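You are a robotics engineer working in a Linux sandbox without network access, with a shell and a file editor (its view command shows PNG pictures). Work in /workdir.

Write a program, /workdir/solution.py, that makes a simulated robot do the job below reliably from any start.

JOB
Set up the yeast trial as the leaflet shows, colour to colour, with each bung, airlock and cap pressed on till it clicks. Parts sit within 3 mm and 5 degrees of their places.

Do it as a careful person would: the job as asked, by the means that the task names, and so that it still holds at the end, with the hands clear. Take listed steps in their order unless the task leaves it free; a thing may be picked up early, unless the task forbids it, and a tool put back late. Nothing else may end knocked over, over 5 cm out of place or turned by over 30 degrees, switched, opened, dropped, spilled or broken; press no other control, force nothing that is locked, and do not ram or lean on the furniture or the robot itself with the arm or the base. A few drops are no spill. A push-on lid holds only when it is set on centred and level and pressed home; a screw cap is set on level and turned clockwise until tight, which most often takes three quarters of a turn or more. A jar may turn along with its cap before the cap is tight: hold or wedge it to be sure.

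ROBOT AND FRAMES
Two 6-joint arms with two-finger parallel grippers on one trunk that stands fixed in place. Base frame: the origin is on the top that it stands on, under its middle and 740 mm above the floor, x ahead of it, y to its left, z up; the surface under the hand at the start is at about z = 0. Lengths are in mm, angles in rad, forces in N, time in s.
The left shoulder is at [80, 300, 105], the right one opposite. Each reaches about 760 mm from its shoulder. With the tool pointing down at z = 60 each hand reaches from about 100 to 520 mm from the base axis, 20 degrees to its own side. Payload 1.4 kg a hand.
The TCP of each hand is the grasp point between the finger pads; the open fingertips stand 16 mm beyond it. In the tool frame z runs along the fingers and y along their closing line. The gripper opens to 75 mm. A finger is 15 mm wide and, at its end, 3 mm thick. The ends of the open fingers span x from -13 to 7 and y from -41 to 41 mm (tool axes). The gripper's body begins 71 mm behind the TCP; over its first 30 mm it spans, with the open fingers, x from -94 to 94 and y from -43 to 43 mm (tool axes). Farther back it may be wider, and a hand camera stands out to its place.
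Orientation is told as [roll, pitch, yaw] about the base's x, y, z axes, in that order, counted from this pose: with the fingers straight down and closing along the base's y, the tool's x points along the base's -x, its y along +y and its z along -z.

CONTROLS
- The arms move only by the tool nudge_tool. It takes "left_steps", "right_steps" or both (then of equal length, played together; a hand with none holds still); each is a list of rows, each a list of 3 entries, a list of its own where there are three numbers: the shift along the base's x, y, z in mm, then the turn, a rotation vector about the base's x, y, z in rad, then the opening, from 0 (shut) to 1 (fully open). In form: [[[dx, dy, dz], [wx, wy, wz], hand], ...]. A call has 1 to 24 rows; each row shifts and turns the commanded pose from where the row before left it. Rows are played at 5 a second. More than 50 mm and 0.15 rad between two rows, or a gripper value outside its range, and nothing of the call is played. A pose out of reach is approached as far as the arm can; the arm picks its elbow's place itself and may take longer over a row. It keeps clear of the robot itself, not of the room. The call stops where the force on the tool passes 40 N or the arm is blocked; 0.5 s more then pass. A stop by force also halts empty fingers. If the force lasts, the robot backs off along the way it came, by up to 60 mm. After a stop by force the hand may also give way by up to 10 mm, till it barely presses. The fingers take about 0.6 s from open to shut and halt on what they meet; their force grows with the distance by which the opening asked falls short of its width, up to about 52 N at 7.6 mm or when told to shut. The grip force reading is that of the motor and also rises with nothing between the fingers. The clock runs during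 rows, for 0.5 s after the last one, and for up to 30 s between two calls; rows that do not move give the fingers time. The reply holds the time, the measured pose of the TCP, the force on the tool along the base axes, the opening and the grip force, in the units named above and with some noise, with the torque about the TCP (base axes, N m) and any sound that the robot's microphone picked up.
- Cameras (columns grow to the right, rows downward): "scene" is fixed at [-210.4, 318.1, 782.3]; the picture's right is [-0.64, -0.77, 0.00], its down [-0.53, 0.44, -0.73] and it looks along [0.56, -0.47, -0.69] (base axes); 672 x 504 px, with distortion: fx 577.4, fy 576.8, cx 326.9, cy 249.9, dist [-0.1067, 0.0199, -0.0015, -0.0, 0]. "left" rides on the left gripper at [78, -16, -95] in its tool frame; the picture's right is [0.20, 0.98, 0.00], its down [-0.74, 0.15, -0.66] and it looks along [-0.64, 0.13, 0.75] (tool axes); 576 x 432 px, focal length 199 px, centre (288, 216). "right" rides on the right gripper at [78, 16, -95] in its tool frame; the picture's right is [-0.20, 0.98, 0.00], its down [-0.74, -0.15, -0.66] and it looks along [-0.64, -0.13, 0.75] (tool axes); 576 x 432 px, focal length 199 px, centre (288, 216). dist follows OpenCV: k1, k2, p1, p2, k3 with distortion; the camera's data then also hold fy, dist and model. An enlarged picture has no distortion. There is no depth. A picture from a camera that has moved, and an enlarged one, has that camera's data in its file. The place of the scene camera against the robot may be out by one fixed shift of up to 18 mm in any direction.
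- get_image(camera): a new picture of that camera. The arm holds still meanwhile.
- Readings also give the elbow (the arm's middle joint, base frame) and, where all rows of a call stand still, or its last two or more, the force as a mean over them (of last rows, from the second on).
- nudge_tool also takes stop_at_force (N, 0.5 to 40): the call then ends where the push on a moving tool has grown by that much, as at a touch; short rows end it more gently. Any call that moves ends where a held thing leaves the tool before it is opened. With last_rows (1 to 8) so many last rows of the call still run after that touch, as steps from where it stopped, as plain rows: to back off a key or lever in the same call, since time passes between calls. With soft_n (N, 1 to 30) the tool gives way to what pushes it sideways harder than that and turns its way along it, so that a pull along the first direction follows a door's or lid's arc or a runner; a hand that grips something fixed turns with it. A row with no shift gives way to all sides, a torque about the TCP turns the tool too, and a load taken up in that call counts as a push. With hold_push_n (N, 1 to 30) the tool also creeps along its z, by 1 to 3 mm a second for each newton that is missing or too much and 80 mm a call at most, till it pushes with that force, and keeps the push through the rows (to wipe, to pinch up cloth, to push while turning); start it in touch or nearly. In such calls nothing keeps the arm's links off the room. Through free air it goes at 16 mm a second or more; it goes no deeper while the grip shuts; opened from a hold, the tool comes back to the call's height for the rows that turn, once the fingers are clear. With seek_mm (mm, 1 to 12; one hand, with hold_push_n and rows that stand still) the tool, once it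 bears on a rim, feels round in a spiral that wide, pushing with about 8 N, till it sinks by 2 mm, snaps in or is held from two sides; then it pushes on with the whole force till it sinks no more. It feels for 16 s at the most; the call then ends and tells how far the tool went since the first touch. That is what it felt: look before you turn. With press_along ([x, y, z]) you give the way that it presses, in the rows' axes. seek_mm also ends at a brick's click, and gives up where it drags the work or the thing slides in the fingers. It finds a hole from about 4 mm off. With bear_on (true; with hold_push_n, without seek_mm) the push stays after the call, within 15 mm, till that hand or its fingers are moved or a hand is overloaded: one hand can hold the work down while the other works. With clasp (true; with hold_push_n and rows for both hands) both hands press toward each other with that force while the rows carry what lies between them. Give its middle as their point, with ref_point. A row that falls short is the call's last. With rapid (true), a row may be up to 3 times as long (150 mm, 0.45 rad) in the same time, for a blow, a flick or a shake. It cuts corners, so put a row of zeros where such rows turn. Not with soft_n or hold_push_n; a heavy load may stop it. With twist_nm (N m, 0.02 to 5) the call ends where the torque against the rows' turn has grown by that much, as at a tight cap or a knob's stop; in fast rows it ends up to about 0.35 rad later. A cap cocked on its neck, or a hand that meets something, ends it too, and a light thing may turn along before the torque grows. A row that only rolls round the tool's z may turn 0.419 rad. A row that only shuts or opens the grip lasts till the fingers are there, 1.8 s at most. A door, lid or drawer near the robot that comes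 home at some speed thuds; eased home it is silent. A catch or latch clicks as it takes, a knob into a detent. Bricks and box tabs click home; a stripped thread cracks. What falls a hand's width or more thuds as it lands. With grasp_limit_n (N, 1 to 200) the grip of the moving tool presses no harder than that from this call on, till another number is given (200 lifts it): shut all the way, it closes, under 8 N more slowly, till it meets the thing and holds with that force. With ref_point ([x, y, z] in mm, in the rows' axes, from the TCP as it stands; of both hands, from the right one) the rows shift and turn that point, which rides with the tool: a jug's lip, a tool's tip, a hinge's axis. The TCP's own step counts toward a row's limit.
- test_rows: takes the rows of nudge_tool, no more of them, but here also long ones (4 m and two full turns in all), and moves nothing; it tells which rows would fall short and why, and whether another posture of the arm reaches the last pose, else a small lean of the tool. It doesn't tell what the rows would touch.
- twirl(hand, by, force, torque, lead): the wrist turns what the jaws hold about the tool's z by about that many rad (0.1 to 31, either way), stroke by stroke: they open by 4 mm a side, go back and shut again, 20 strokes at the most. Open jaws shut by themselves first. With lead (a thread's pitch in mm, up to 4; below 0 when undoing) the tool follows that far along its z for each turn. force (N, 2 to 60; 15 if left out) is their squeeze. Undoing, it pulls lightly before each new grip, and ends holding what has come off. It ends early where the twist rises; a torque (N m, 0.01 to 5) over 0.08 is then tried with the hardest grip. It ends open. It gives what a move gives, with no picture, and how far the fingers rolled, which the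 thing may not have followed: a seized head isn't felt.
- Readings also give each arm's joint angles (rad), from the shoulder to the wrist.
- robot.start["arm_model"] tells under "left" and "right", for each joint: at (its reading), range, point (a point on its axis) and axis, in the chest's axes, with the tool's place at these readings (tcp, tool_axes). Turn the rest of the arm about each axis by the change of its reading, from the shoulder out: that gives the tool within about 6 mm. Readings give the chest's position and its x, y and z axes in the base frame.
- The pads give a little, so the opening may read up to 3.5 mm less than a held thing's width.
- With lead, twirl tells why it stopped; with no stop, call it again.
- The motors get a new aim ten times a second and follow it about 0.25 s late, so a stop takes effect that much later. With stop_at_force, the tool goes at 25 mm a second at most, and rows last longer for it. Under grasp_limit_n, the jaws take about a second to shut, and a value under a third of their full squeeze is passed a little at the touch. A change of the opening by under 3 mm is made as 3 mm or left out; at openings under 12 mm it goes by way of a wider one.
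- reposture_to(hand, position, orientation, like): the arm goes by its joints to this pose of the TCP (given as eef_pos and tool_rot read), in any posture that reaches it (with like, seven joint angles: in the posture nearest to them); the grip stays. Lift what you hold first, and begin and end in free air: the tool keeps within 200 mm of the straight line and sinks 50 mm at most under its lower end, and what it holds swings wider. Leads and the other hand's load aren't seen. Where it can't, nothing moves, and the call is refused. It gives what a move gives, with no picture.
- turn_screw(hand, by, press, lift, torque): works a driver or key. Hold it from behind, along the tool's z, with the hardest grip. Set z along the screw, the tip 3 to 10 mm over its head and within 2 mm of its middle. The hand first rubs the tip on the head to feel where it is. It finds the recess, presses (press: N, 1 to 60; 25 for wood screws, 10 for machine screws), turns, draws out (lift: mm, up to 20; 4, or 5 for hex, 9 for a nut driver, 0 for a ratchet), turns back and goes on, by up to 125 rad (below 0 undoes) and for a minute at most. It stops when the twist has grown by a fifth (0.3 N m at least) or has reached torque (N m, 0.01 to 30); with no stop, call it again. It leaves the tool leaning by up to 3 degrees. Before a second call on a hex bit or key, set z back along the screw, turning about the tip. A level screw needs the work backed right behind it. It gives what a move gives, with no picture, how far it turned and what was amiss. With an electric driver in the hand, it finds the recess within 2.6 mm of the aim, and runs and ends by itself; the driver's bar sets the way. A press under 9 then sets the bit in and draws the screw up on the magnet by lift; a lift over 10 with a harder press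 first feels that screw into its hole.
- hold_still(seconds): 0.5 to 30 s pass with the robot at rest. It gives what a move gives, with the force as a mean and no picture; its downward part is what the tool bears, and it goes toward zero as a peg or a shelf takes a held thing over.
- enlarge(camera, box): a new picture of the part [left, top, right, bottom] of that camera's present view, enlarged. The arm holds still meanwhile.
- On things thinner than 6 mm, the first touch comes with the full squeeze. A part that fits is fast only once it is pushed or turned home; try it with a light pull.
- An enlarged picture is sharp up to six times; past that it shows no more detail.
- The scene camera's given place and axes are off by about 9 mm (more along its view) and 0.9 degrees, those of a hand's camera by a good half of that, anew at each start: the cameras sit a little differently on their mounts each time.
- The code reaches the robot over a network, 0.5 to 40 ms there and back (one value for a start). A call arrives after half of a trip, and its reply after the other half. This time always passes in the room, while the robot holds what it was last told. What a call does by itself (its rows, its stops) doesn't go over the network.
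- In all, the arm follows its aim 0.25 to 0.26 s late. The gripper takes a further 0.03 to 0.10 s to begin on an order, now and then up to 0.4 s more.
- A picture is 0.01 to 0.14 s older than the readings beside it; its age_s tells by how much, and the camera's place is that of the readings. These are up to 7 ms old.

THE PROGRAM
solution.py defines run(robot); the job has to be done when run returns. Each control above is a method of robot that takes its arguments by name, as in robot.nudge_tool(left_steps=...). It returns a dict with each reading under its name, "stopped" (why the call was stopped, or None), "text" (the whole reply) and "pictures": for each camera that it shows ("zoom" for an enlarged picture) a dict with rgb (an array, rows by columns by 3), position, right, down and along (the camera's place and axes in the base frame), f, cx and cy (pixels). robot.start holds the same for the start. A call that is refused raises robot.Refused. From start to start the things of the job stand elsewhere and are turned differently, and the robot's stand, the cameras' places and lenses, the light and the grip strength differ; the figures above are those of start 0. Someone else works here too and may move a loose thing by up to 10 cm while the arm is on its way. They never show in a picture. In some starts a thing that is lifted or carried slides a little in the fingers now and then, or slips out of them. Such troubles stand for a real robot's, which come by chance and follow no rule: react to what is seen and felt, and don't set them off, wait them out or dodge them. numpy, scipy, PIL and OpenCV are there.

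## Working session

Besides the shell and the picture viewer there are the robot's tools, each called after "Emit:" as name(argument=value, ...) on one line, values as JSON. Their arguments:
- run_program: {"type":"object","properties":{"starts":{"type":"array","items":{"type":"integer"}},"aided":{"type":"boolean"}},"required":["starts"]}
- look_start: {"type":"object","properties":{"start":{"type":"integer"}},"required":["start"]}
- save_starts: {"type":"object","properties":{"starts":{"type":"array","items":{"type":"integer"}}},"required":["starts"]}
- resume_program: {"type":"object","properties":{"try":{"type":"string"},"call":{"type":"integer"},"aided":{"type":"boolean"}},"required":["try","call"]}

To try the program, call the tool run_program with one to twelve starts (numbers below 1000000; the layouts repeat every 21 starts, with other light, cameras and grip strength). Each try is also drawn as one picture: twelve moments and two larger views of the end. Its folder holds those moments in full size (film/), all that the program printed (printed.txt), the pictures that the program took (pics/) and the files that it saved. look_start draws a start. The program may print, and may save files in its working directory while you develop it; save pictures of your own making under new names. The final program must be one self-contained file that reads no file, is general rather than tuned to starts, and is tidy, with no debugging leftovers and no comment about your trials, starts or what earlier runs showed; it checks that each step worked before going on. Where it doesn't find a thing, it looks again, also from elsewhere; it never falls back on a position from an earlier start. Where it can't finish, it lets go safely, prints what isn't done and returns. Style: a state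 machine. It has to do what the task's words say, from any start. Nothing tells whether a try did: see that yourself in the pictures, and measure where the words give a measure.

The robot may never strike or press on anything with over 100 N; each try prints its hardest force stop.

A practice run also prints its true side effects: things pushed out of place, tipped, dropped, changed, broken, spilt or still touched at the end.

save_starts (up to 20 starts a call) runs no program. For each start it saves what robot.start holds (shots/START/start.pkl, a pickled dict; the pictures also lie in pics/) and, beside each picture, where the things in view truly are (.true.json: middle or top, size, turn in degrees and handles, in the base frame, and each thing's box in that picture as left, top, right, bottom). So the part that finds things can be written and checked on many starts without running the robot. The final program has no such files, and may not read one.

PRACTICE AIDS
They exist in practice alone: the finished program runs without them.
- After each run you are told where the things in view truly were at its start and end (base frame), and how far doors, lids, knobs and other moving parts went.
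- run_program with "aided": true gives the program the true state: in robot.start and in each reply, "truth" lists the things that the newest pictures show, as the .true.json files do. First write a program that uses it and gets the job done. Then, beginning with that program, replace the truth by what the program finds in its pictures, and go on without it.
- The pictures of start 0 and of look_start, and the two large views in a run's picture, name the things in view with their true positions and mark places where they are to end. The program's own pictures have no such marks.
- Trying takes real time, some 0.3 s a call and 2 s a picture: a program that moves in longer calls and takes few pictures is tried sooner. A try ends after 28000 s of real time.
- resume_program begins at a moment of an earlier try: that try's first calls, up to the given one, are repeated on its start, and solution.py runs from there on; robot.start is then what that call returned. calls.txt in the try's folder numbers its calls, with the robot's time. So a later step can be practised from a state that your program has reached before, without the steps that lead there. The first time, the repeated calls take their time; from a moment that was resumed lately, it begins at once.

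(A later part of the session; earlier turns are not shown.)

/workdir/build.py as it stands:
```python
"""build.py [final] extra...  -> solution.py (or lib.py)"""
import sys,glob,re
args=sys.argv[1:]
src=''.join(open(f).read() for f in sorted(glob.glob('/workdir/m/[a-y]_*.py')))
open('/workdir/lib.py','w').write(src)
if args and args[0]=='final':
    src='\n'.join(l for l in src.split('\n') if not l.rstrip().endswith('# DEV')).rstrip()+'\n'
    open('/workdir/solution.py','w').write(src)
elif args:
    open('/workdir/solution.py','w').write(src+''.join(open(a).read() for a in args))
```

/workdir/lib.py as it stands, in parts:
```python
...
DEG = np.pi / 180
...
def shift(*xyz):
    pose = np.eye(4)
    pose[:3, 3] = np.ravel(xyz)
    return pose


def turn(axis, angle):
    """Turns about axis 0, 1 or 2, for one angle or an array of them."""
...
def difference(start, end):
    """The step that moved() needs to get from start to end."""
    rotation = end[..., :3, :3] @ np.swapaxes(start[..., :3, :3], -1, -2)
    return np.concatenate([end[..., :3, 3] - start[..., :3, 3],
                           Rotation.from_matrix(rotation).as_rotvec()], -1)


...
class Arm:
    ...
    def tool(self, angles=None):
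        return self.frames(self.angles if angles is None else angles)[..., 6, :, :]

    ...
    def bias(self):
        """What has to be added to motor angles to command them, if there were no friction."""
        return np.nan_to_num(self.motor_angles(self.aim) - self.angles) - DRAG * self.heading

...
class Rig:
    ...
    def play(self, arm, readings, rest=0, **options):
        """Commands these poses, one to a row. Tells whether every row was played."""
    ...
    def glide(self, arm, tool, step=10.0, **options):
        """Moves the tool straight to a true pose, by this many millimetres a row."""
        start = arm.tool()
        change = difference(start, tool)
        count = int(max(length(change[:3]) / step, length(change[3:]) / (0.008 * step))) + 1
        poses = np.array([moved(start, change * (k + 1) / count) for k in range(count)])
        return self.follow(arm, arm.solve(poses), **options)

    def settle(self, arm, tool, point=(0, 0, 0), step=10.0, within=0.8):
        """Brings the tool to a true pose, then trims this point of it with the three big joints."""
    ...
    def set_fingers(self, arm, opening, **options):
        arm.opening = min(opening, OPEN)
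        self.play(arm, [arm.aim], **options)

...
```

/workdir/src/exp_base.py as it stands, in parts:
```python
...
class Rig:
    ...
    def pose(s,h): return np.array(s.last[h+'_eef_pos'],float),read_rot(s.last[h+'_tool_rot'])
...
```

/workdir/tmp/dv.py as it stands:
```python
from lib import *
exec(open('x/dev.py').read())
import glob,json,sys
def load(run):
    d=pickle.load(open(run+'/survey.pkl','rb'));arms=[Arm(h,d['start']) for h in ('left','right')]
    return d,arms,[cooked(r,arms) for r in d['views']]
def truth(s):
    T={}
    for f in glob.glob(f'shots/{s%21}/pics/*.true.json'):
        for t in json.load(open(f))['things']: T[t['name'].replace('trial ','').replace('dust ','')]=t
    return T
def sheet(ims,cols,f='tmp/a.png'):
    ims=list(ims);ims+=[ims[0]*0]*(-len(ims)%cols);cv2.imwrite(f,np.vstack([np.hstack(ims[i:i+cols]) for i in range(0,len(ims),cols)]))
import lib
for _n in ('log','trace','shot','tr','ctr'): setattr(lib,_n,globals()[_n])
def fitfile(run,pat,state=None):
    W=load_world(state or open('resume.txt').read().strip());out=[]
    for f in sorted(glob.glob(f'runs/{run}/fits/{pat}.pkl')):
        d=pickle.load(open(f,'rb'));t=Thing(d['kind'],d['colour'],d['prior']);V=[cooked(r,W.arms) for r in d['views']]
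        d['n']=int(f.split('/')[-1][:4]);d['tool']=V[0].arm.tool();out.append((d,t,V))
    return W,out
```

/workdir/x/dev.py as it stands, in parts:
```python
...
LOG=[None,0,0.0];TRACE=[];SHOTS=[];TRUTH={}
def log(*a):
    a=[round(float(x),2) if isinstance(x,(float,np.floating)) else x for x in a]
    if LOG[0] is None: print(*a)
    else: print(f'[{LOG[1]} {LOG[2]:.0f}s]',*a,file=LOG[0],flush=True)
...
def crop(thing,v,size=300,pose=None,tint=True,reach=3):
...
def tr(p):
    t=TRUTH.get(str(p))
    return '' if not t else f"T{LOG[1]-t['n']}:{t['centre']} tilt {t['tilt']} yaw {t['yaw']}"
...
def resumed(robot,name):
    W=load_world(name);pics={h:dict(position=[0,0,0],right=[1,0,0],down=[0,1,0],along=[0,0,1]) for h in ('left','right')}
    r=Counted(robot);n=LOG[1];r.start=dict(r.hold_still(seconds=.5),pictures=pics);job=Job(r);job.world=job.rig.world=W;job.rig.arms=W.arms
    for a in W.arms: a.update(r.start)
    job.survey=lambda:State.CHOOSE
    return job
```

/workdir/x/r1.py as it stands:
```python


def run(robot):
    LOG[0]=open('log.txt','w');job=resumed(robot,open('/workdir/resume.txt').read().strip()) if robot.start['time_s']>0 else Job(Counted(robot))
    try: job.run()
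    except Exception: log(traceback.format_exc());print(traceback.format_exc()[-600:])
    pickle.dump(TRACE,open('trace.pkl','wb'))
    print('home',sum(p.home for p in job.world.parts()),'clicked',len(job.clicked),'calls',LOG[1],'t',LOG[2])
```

View /workdir/tmp/a.png

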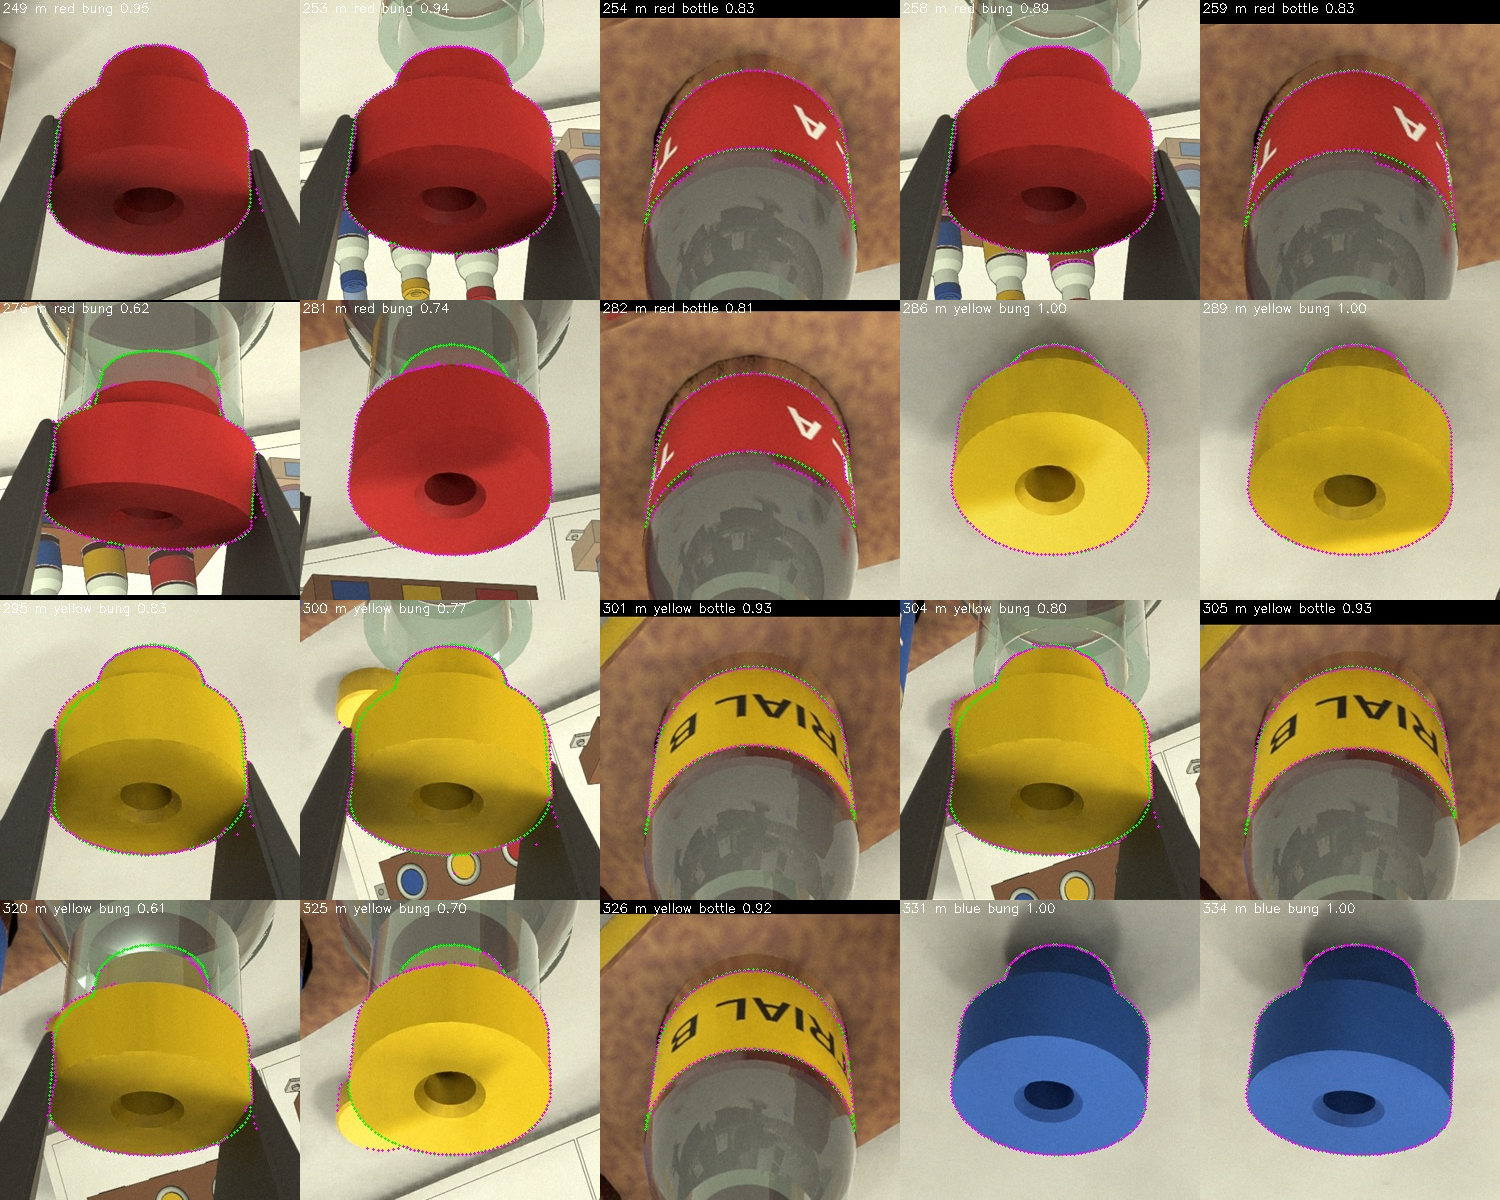

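```bash
cd /workdir && ls runs/018_start1/*.pkl; grep -n "SOUND" runs/018_start1/log.txt; cat > x/e2.py <<'E'


def run(robot):
    LOG[0]=open('log.txt','w');job=resumed(robot,'/workdir/runs/018_start1/state326.pkl');g=job.rig;W=job.world;a=job.arm=W.arms[0]
    try:
      for name in ('yellow bung','red bung'):
        p=W.things[name];P=shift(p.pose[:3,3])
        az=np.arctan2(P[1,3]-300,P[0,3]-60)
        T=lambda h,x,z: P@turn(2,az)@shift(0,0,h)@turn(1,np.pi-25*DEG)@shift(-x,0,-z)
        if name=='yellow bung':
            a.opening=56;g.settle(a,shift(0,0,25)@T(22,0,10));g.settle(a,T(22,0,10));g.set_fingers(a,0,grasp_limit_n=15)
            log(g.reply['text'])
            for lim in (15,30,45):
                g.play(a,[a.aim],rest=3,grasp_limit_n=lim);log('lim',lim,a.width,g.reply['left_gripper_force'])
            for k in range(3):
                g.glide(a,shift(0,0,3)@a.tool(),3);log('pull',a.force,a.width,tr(p),tr(W.things['yellow bottle']))
            g.glide(a,T(21,0,10),3);g.set_fingers(a,56);g.glide(a,shift(0,0,25)@T(22,0,10));log('after',tr(p))
        a.opening=19;top=T(28,6,16);g.settle(a,shift(0,0,25)@top);g.settle(a,shift(0,0,3)@top);bias=a.bias()
        for push in range(0,41,3):
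            z=min(0,difference(top,a.tool())[2])
            ok=g.glide(a,shift(0,0,z)@top,3,push=push,bias=bias);d=difference(top,a.tool())
            log(name,push,d[:3],d[3:]/DEG,'F',a.force,tr(p))
            if not ok: break
        g.glide(a,shift(0,0,25)@top,bias=bias);log('after',tr(p))
    except Exception: log(traceback.format_exc())
    pickle.dump(TRACE,open('trace.pkl','wb'))
E
python3 build.py x/dev.py x/e2.py
```

```text
runs/018_start1/state282.pkl
runs/018_start1/state326.pkl
runs/018_start1/state381.pkl
runs/018_start1/state432.pkl
runs/018_start1/state483.pkl
runs/018_start1/trace.pkl
151:[428 514s] SOUND heard: thud
186:[474 557s] SOUND heard: snap
```

Emit:
resume_program(try="018_start1", call=326, aided=true)

```text
start 1: the program ran to its end; ended at 463 s after 63 calls; force stops 2, the hardest at 41 N; side effects: none; picture: runs/019_start1/film.png
truly, at the start (base frame, mm): red trial bottle middle [516.0, 386.0, 64.0], turned -146.0 degrees; yellow trial bottle middle [497.0, 33.0, 64.0], turned -107.0 degrees; blue trial bottle middle [170.0, 42.0, 64.0], turned 61.0 degrees; red bung middle [423.0, 197.0, 14.0], turned -18.0 degrees; red airlock middle [379.0, -209.0, 17.0], turned -94.0 degrees; red dust cap middle [217.0, -69.0, 8.0], turned 32.0 degrees; yellow bung middle [320.0, 320.0, 14.0], turned 117.0 degrees; yellow airlock middle [226.0, -321.0, 17.0], turned 173.0 degrees; yellow dust cap middle [492.0, -137.0, 8.0], turned -133.0 degrees; blue bung middle [241.0, 343.0, 14.0], turned 56.0 degrees; blue airlock middle [372.0, -285.0, 17.0], turned -60.0 degrees; blue dust cap middle [578.0, -441.0, 8.0], turned -72.0 degrees; airlock stand middle [450.0, -290.0, 14.0], turned -90.0 degrees; leaflet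 middle [650.0, -23.0, 133.0], turned -90.0 degrees
truly, at the end (base frame, mm): red trial bottle middle [371.0, 95.0, 72.0], turned -176.0 degrees; yellow trial bottle middle [371.0, 1.0, 72.0], turned -145.0 degrees; blue trial bottle middle [369.0, -96.0, 72.0], turned 32.0 degrees; red bung middle [371.0, 95.0, 136.0], turned 4.0 degrees; red airlock middle [379.0, -209.0, 17.0], turned -94.0 degrees; red dust cap middle [217.0, -69.0, 8.0], turned 32.0 degrees; yellow bung middle [371.0, 1.0, 137.0], turned 125.0 degrees; yellow airlock middle [226.0, -321.0, 17.0], turned 173.0 degrees; yellow dust cap middle [492.0, -137.0, 8.0], turned -133.0 degrees; blue bung middle [241.0, 343.0, 14.0], turned 56.0 degrees; blue airlock middle [372.0, -285.0, 17.0], turned -60.0 degrees; blue dust cap middle [578.0, -441.0, 8.0], turned -72.0 degrees; leaflet middle [650.0, -23.0, 133.0], turned -90.0 degrees; airlock stand middle [450.0, -290.0, 14.0], turned -90.0 degrees
```

```bash
cd /workdir && cat runs/019_start1/log.txt | grep -v settle | sed 's/ yaw [-0-9.]*//g' | cut -c1-170
```

```text
[340 416s] time_s: 415.9
left_eef_pos: [369.5, 10.0, 151.3]
left_tool_rot: [-0.028, -0.403, -0.715]
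left_ft_force: [0.9, -1.2, 0.1]
left_mean force: [1.46, -1.41, 0.34]
left_moment: [-0.02, -0.05, 0.01]
left_grip_width: 36.0
left_gripper_force: 13.7
left_joint angles: [0.744, 0.394, 0.0, 1.255, 1.089, 1.555, 0.026]
left_elbow: [149.1, 217.9, 348.9]
right_eef_pos: [204.5, -582.7, 391.2]
right_tool_rot: [-0.007, -1.117, -1.094]
right_ft_force: [-0.1, -0.5, 0.3]
right_mean force: [0.24, 0.06, 0.19]
right_moment: [0.0, 0.0, -0.01]
right_grip_width: 47.9
right_gripper_force: 0.2
right_joint angles: [-1.094, -0.297, 0.0, 1.319, 1.002, 1.576, 0.0]
right_elbow: [34.0, -249.1, 358.0]
left joints allow a turn about the tool's z of: [2.094, -2.094]
chest position: [-0.2, 0.0, 105.0]
chest axes: [[1.0, 0.0, 0.0], [0.0, 1.0, 0.0], [0.0, 0.0, 1.0]]
[341 417s] lim 15 36.0 14.1
[342 418s] lim 30 35.7 29.4
[343 420s] lim 45 35.7 39.3
[344 421s] pull [-1.6  3.1 -2.1] 35.7 T0:[368.0, 2.0, 138.0] tilt 1 T0:[369.0, 1.0, 72.0] tilt 0
[345 422s] pull [-1.3  0.3 -1.7] 35.7 T0:[367.0, 2.0, 141.0] tilt 1 T0:[368.0, 1.0, 72.0] tilt 0
[346 423s] pull [-2.1  1.9 -1.6] 35.7 T0:[366.0, 3.0, 144.0] tilt 1 T0:[369.0, 1.0, 72.0] tilt 1
[349 427s] after T0:[369.0, 2.0, 143.0] tilt 7
[358 435s] yellow bung 0 [ 3.5 -1.7  3.7] [-0.3 -1.   0.3] F [-2.7  1.8 15.7] T0:[375.0, -3.0, 142.0] tilt 11
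[359 436s] yellow bung 3 [ 2.7 -1.8  2.5] [-0.1 -0.8  0.3] F [-1.3  2.5 19.3] T0:[375.0, -2.0, 141.0] tilt 11
[360 436s] yellow bung 6 [ 1.1  1.2 -0.1] [ 0.3 -0.2  0.5] F [-2.7  3.3 21.5] T0:[373.0, 0.0, 139.0] tilt 9
[361 437s] yellow bung 9 [-1.8  2.9 -1.6] [0.8 0.6 0.3] F [-2.9  2.3 22.1] T0:[370.0, 2.0, 138.0] tilt 7
[362 438s] yellow bung 12 [-1.5  2.9 -4.8] [1.2 1.  0.4] F [-2.8  2.9 22.5] T0:[370.0, 2.0, 138.0] tilt 6
[363 439s] yellow bung 15 [-2.9  3.4 -8.4] [1.3 1.3 0.3] F [-2.6  3.2 25.4] T0:[371.0, 2.0, 137.0] tilt 5
[364 440s] yellow bung 18 [-3.2  3.3 -9.8] [1.1 1.1 0.4] F [-3.8  4.  33.4] T0:[371.0, 2.0, 137.0] tilt 4
[365 441s] SOUND heard: snap
[365 441s] yellow bung 21 [ -3.1   4.  -10.7] [1.1 0.9 0.4] F [-4.1  3.5 37.8] T0:[371.0, 2.0, 137.0] tilt 3
[366 442s] STOP stopped in row 2 (left hand): the force on the tool passed its limit at 41 N (the readings are from after the stop); the commanded pose is now the measure
[366 442s] yellow bung 24 [-2.5  3.2 -1.8] [-0.  -0.3  0.6] F [-3.5  2.5 13.3] T0:[372.0, 2.0, 137.0] tilt 2
[367 443s] after T0:[371.0, 2.0, 137.0] tilt 2
[378 454s] red bung 0 [-1.5  1.1 -0.1] [0.2 0.4 0.3] F [ 0.7 -0.7  5.8] T0:[372.0, 95.0, 141.0] tilt 2
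[379 454s] red bung 3 [-1.5  1.2 -0.6] [0.3 0.2 0.3] F [-1.   0.6  5.5] T0:[372.0, 95.0, 141.0] tilt 2
[380 455s] red bung 6 [-0.8  0.8 -0.9] [0.4 0.3 0.3] F [-3.3  2.5  7.9] T0:[372.0, 95.0, 141.0] tilt 3
[381 456s] red bung 9 [-0.5  1.9 -1.6] [0.6 0.5 0.4] F [-2.9  2.5 11.4] T0:[372.0, 95.0, 141.0] tilt 2
[382 457s] red bung 12 [-2.1  2.3 -3.1] [0.6 0.7 0.4] F [-1.7  1.6 17.3] T0:[371.0, 95.0, 140.0] tilt 0
[383 458s] red bung 15 [-2.4  2.  -3.9] [0.6 0.6 0.4] F [-2.8  2.5 18.1] T0:[371.0, 95.0, 140.0] tilt 0
[384 458s] SOUND heard: snap
[384 458s] red bung 18 [-1.8  1.7 -7.9] [0.8 0.8 0.3] F [-3.8  3.2 18. ] T0:[371.0, 95.0, 136.0] tilt 0
[385 459s] red bung 21 [ -1.6   1.4 -11.8] [0.7 0.7 0.2] F [-5.   1.9 23.3] T0:[371.0, 95.0, 136.0] tilt 0
[386 460s] red bung 24 [ -3.1   2.7 -14.5] [0.7 0.7 0.3] F [-4.   2.7 30.1] T0:[371.0, 95.0, 136.0] tilt 0
[387 461s] red bung 27 [ -2.9   2.1 -15.4] [0.7 0.7 0.2] F [-6.8  5.7 32.9] T0:[371.0, 95.0, 136.0] tilt 0
[388 462s] STOP stopped in row 2 (left hand): the force on the tool passed its limit at 41 N (the readings are from after the stop); the commanded pose is now the measure
[388 462s] red bung 30 [-2.3  1.6 -7.1] [-0.  -0.6  0.3] F [-4.6  2.6 15. ] T0:[371.0, 95.0, 136.0] tilt 0
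[389 463s] after T0:[371.0, 95.0, 136.0] tilt 0
```

```bash
cd /workdir && cat > tmp/q2.py <<'E'
from dv import *
W,F=fitfile('018_start1','*airlock');ims=[]
for d,t,V in F:
    if d['n'] in (387,390,397,402,407,436,439,452,457,488,491,507):
        if d['held']: V[0].arm.held=t
        im=crop(t,V[-1],400,d['pose'],tint=True);cv2.putText(im,str(d['n']),(2,12),0,.5,(255,255,255));ims.append(im)
sheet(ims,4)
E
./py tmp/q2.py
```

```text
(no output)
```

View /workdir/tmp/a.png

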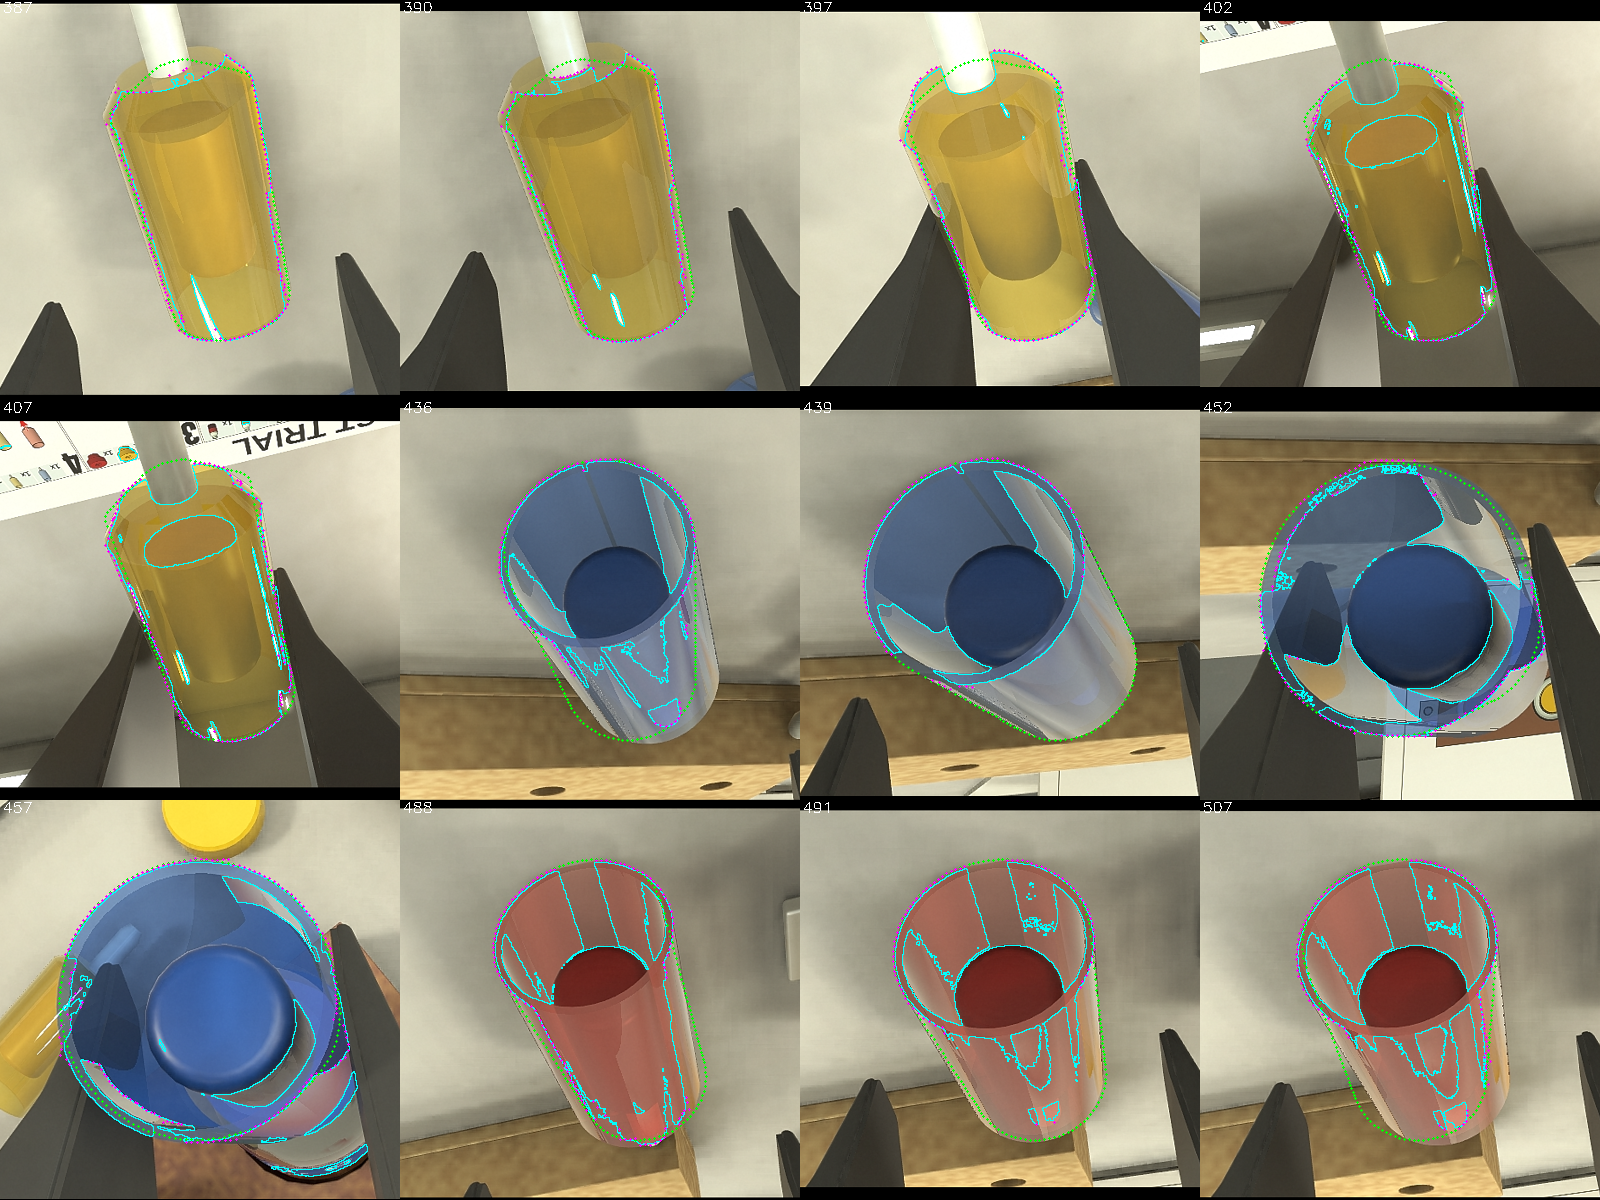

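```bash
cd /workdir && wc -l m/*.py x/dev.py x/r1.py && cat m/a_head.py m/b_arm.py
```

```text
   97 m/a_head.py
  191 m/b_arm.py
  124 m/c_things.py
  175 m/d_view.py
  148 m/e_calib.py
  197 m/f_find.py
  140 m/g_plan.py
  118 m/h_robot.py
   84 m/i_survey.py
  148 m/j_grasp.py
  261 m/k_job.py
   70 x/dev.py
    8 x/r1.py
 1761 total
"""Set up the yeast trial: bottles into the rack, then bungs, airlocks and dust caps.

The hand cameras survey the table and calibrate both arms. A state machine then takes the
parts one at a time: it plans a grasp, looks, grips, looks again, sets the part on its seat,
presses it home and checks the result.
"""
import itertools
from collections import Counter
from dataclasses import dataclass, replace
from enum import Enum, auto

import cv2
import numpy as np
from scipy import sparse
from scipy.sparse.csgraph import connected_components, dijkstra
from scipy.spatial.distance import cdist
from scipy.spatial.transform import Rotation

DEG = np.pi / 180
UP = np.array([0.0, 0.0, 1.0])


class Trouble(Exception):
    """A step did not go as it should."""


# ---------------------------------------------------------------- rigid motions

def shift(*xyz):
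    pose = np.eye(4)
    pose[:3, 3] = np.ravel(xyz)
    return pose


def turn(axis, angle):
    """Turns about axis 0, 1 or 2, for one angle or an array of them."""
    angle = np.asarray(angle, float)
    pose = np.tile(np.eye(4), angle.shape + (1, 1))
    i, j = (axis + 1) % 3, (axis + 2) % 3
    pose[..., i, i] = pose[..., j, j] = np.cos(angle)
    pose[..., j, i], pose[..., i, j] = np.sin(angle), -np.sin(angle)
    return pose


def motion(step):
    """The pose of a shift step[:3] and a rotation vector step[3:]."""
    pose = shift(step[:3])
    pose[:3, :3] = Rotation.from_rotvec(step[3:]).as_matrix()
    return pose


def moved(pose, step):
    """The pose shifted, and turned about its own origin, along the base's axes."""
    result = motion(step)
    result[:3, :3] = result[:3, :3] @ pose[:3, :3]
    result[:3, 3] += pose[:3, 3]
    return result


def difference(start, end):
    """The step that moved() needs to get from start to end."""
    rotation = end[..., :3, :3] @ np.swapaxes(start[..., :3, :3], -1, -2)
    return np.concatenate([end[..., :3, 3] - start[..., :3, 3],
                           Rotation.from_matrix(rotation).as_rotvec()], -1)


def apply(pose, points):
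    return points @ np.swapaxes(pose[..., :3, :3], -1, -2) + pose[..., None, :3, 3]


def inverse(pose):
    return np.linalg.inv(pose)


def length(vectors):
    return np.linalg.norm(vectors, axis=-1)


def unit(vectors):
    return vectors / np.maximum(length(vectors), 1e-9)[..., None]


def upended(axis):
    """A rotation that takes z to the given direction."""
    return turn(2, np.arctan2(axis[1], axis[0])) @ turn(1, np.arccos(np.clip(axis[2], -1, 1)))


def lean(pose):
    """The angle between a pose's z and the vertical."""
    return np.arccos(np.clip(pose[..., 2, 2], -1, 1))



def respun(pose, like):
    """The pose turned about its own z, till it is as near as it can be to another."""
    m = pose[:3, :3].T @ like[:3, :3]
    return pose @ turn(2, np.arctan2(m[1, 0] - m[0, 1], m[0, 0] + m[1, 1]))

# ---------------------------------------------------------------- the arms

LOWER = np.array([-2.58, -1.536, -1.25, -1.536, -1.536, -2.059])
UPPER = np.array([2.58, 2.059, 1.4835, 1.536, 1.536, 2.059])
JOINT_AXES = (2, 1, 1, 1, 2, 0)
JOINT_PLACES = [shift(p) for p in
                ((0, 0, 0), (20, 0, 0), (0, 0, 264), (245, 0, 60), (74, 0, 0), (0, 0, 0))]
FLANGE = shift(166.25, 0, -44) @ turn(1, np.pi / 2)
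FINGERS_DOWN = turn(1, np.pi)
MASSES = ((1, 1.5, (0, 0, 132)), (2, 1.0, (122, 0, 30)), (3, 0.45, (74, 0, 0)),
          (4, 0.4, (20, 0, 0)), (5, 0.78, (74, 0, -12)))
JOINT_STIFFNESS = np.array([500, 500, 500, 60, 60, 60.0])  # N m / rad
DRAG = np.array([0.1, 0.25, 0.15, 0.7, 0.7, 0.6]) * DEG  # how far friction holds each joint back
OPEN = 75.0

# How a real arm differs from its readings: usual value and spread of each parameter.
OFFSETS, STAND, MOUNT, SOFTNESS, PLAY = (slice(0, 6), slice(6, 12), slice(12, 18),
                                         slice(18, 24), 24)
FLAW_USUAL = np.r_[np.array([0, 0, -0.6, 1.3, 0, 0]) * DEG, 5, 1.5, -4, -0.15 * DEG, -1.2 * DEG, 0,
                   np.zeros(6), np.array([0, 0.045, 0.11, 0.15, 0.7, 0.7]) * DEG, 0.25 * DEG]
FLAW_SPREAD = np.r_[np.array([0.7, 0.8, 0.8, 2.5, 2, 3]) * DEG, 7, 4, 2, 0.3 * DEG, 0.5 * DEG, 1e-5,
                    6, 6, 6, np.full(3, 0.5 * DEG),
                    np.array([1e-3, 0.02, 0.05, 0.15, 0.3, 0.3]) * DEG, 0.1 * DEG]


def chain(angles):
    """The frames of the six links and of the tool, in the frame of the arm's foot."""
    frames, frame = [], np.eye(4)
    for joint, (axis, place) in enumerate(zip(JOINT_AXES, JOINT_PLACES)):
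        frame = frame @ place @ turn(axis, angles[..., joint])
        frames.append(frame)
    return np.stack(frames + [frame @ FLANGE], -3)


def unchain(tool):
    """The joint angles for tool poses in the frame of the arm's foot; NaN out of reach."""
    wrist = tool @ inverse(FLANGE)
    x, y, z = (wrist[..., k, 3] for k in range(3))
    swing = np.arctan2(y, x)
    m = turn(2, -swing) @ wrist
    pitch = np.arctan2(-m[..., 2, 0], m[..., 0, 0])
    out, up = np.hypot(x, y) - 20 - 74 * np.cos(pitch), z + 74 * np.sin(pitch)
    upper, fore, span = 264.0, np.hypot(245, 60), np.hypot(out, up)
    with np.errstate(invalid='ignore'):
        rise = np.arctan2(up, out) + np.arccos((upper**2 + span**2 - fore**2) / (2 * upper * span))
    shoulder = np.pi / 2 - rise
    elbow = (np.arctan2(60, 245) - shoulder
             - np.arctan2(up - upper * np.sin(rise), out - upper * np.cos(rise)))
    return np.stack([swing, shoulder, elbow, pitch - shoulder - elbow,
                     np.arcsin(np.clip(m[..., 1, 0], -1, 1)),
                     np.arctan2(-m[..., 1, 2], m[..., 1, 1])], -1)


def joint_torques(frames, point, force):
    """The torques (N m) that a force at a point puts on the six joints."""
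    axes = np.stack([frames[..., j, :3, axis] for j, axis in enumerate(JOINT_AXES)], -2)
    levers = point[..., None, :] - frames[..., :6, :3, 3]
    return (axes * np.cross(levers, force)).sum(-1) / 1000


def weight_torques(angles):
    frames = chain(angles)
    return sum(joint_torques(frames, (frames[..., link, :, :] @ np.r_[centre, 1])[..., :3],
                             -9.81 * mass * UP) * (np.arange(6) <= link)
               for link, mass, centre in MASSES)


def leeway(angles):
    """How far the nearest joint is from its stop; negative out of reach."""
    return np.nan_to_num(np.minimum(angles - LOWER, UPPER - angles).min(-1), nan=-1.0)


def row_of_balls(start, end, radius, count):
    return [(*p, radius) for p in np.linspace(start, end, count)]


def finger_balls():
    """Balls (x, y, z, r) that fill one finger whose pad lies in the plane y = 0."""
    balls = []
    for z in (14.5, 9, 3, -4, -12, -21, -31, -42, -55):
        back = np.interp(z, (-50, -43, -30, -7, 16), (-95, -68, -48, -25, -5))
        r = np.interp(z, (-52, -30, -10, 16), (24, 14, 7, 3)) / 2
        count = int((7 - back) / (6 + r)) + 2
        balls += row_of_balls((back + r, r, z), (7 - r, r, z), r, count)
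    edges = row_of_balls((3, 8, -22), (3, 25, -56), 5, 4) + row_of_balls((3, 4, -22), (3, 4, -56), 4, 4)
    return np.array(balls + edges)


FINGER = finger_balls()
PALM = np.array([ball for y in (-33, -11, 11, 33)
                 for ball in row_of_balls((-86, y, -75), (-4, y, -75), 13, 5)]
                + row_of_balls((-44, 0, -100), (-44, 0, -180), 31, 4) + [(-83, 0, -96, 18)])
LINKS = {1: np.array(row_of_balls((0, 0, 115), (0, 0, 215), 42, 3)),
         2: np.array(row_of_balls((0, 0, 5), (55, 0, 55), 54, 2)
                     + row_of_balls((100, 0, 60), (210, 0, 60), 33, 4) + [(245, 0, 60, 42)]),
         3: np.array([(10, 0, 45, 34), (45, 0, 65, 34), (74, 0, 55, 35), (74, 0, 85, 35)])}


class Arm:
    """One arm: its calibrated model and what is known of its present state."""

    def __init__(self, name, start):
        self.name, self.side = name, 1 if name == 'left' else -1
        self.foot = shift(60, 300 * self.side, 105)
        self.rest = np.array([1.1 * self.side, -0.3, -0.25, 1.0, 0.0, 0.0])
        self.flaws = FLAW_USUAL.copy()
        self.level = np.eye(4)
        self.white = np.ones(3)
        self.held = self.grasp = None
        self.update(start)
        self.aim, self.opening = self.reading, OPEN
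        self.heading = np.zeros(6)  # from -1 to 1: which way the command strains at each joint
        self.mount = inverse(self.reading) @ camera_pose(start['pictures'][name])

    def update(self, reply):
        roll, pitch, yaw = reply[self.name + '_tool_rot']
        self.reading = (shift(reply[self.name + '_eef_pos']) @ turn(2, yaw) @ turn(1, pitch)
                        @ turn(0, roll) @ FINGERS_DOWN)
        self.angles = self.motor_angles(self.reading)
        self.width = reply[self.name + '_grip_width']
        self.force = np.array(reply.get(self.name + '_mean force', reply[self.name + '_ft_force']))
        if self.held:
            self.held.pose = self.tool() @ inverse(self.grasp)

    def motor_angles(self, reading):
        return unchain(inverse(self.foot) @ reading)

    def motor_pose(self, angles):
        return self.foot @ chain(angles)[..., 6, :, :]

    def stand(self, flaws):
        return self.level @ self.foot @ motion(flaws[STAND])

    @staticmethod
    def sag(angles, flaws):
        torques = weight_torques(angles)
        sag = flaws[OFFSETS] + flaws[SOFTNESS] * torques
        sag[..., 1] += flaws[PLAY] * np.tanh(torques[..., 1] / 0.4)
        return sag

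    def frames(self, angles, flaws=None):
        """The true frames of the links and the tool at these motor angles."""
        flaws = self.flaws if flaws is None else flaws
        return self.stand(flaws) @ chain(angles + self.sag(angles, flaws))

    def tool(self, angles=None):
        return self.frames(self.angles if angles is None else angles)[..., 6, :, :]

    def camera(self, angles, flaws=None):
        flaws = self.flaws if flaws is None else flaws
        return self.frames(angles, flaws)[..., 6, :, :] @ self.mount @ motion(flaws[MOUNT])

    def solve(self, tool):
        """The motor angles that bring the tool to these true poses."""
        true = unchain(inverse(self.stand(self.flaws)) @ tool)
        return true - self.sag(true - self.sag(true, self.flaws), self.flaws)

    def bias(self):
        """What has to be added to motor angles to command them, if there were no friction."""
        return np.nan_to_num(self.motor_angles(self.aim) - self.angles) - DRAG * self.heading

    def command(self, reading):
        change = np.nan_to_num(self.motor_angles(reading) - self.motor_angles(self.aim))
        self.aim, self.heading = reading, np.clip(self.heading + change / DRAG, -1, 1)

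    def yielding(self, angles, force):
        """How far the joints give under a force on the tool."""
        frames = self.frames(angles)
        torques = joint_torques(frames, frames[..., 6, :3, 3], force)
        return torques * (1 / JOINT_STIFFNESS + self.flaws[SOFTNESS])

    def hand_balls(self, opening):
        fingers = [(FINGER + (0, opening / 2, 0, 0)) * (1, side, 1, 1) for side in (1, -1)]
        camera = row_of_balls((0, 0, -120), (64, -14 * self.side, -118), 14, 4)
        return np.vstack([*fingers, PALM, camera, (84, -16 * self.side, -110, 22)])

    def balls(self, angles, opening):
        """Centres and radii of balls that fill the arm, from the shoulder to the hand."""
        frames = self.frames(angles)
        groups = {**LINKS, 6: self.hand_balls(opening)}
        centres = [apply(frames[..., link, :, :], group[:, :3]) for link, group in groups.items()]
        return np.concatenate(centres, -2), np.vstack(list(groups.values()))[:, 3]


def camera_pose(picture):
    pose = shift(picture['position'])
    axes = np.array([picture[key] for key in ('right', 'down', 'along')]).T
    pose[:3, :3] = Rotation.from_matrix(axes).as_matrix()
    return pose
```

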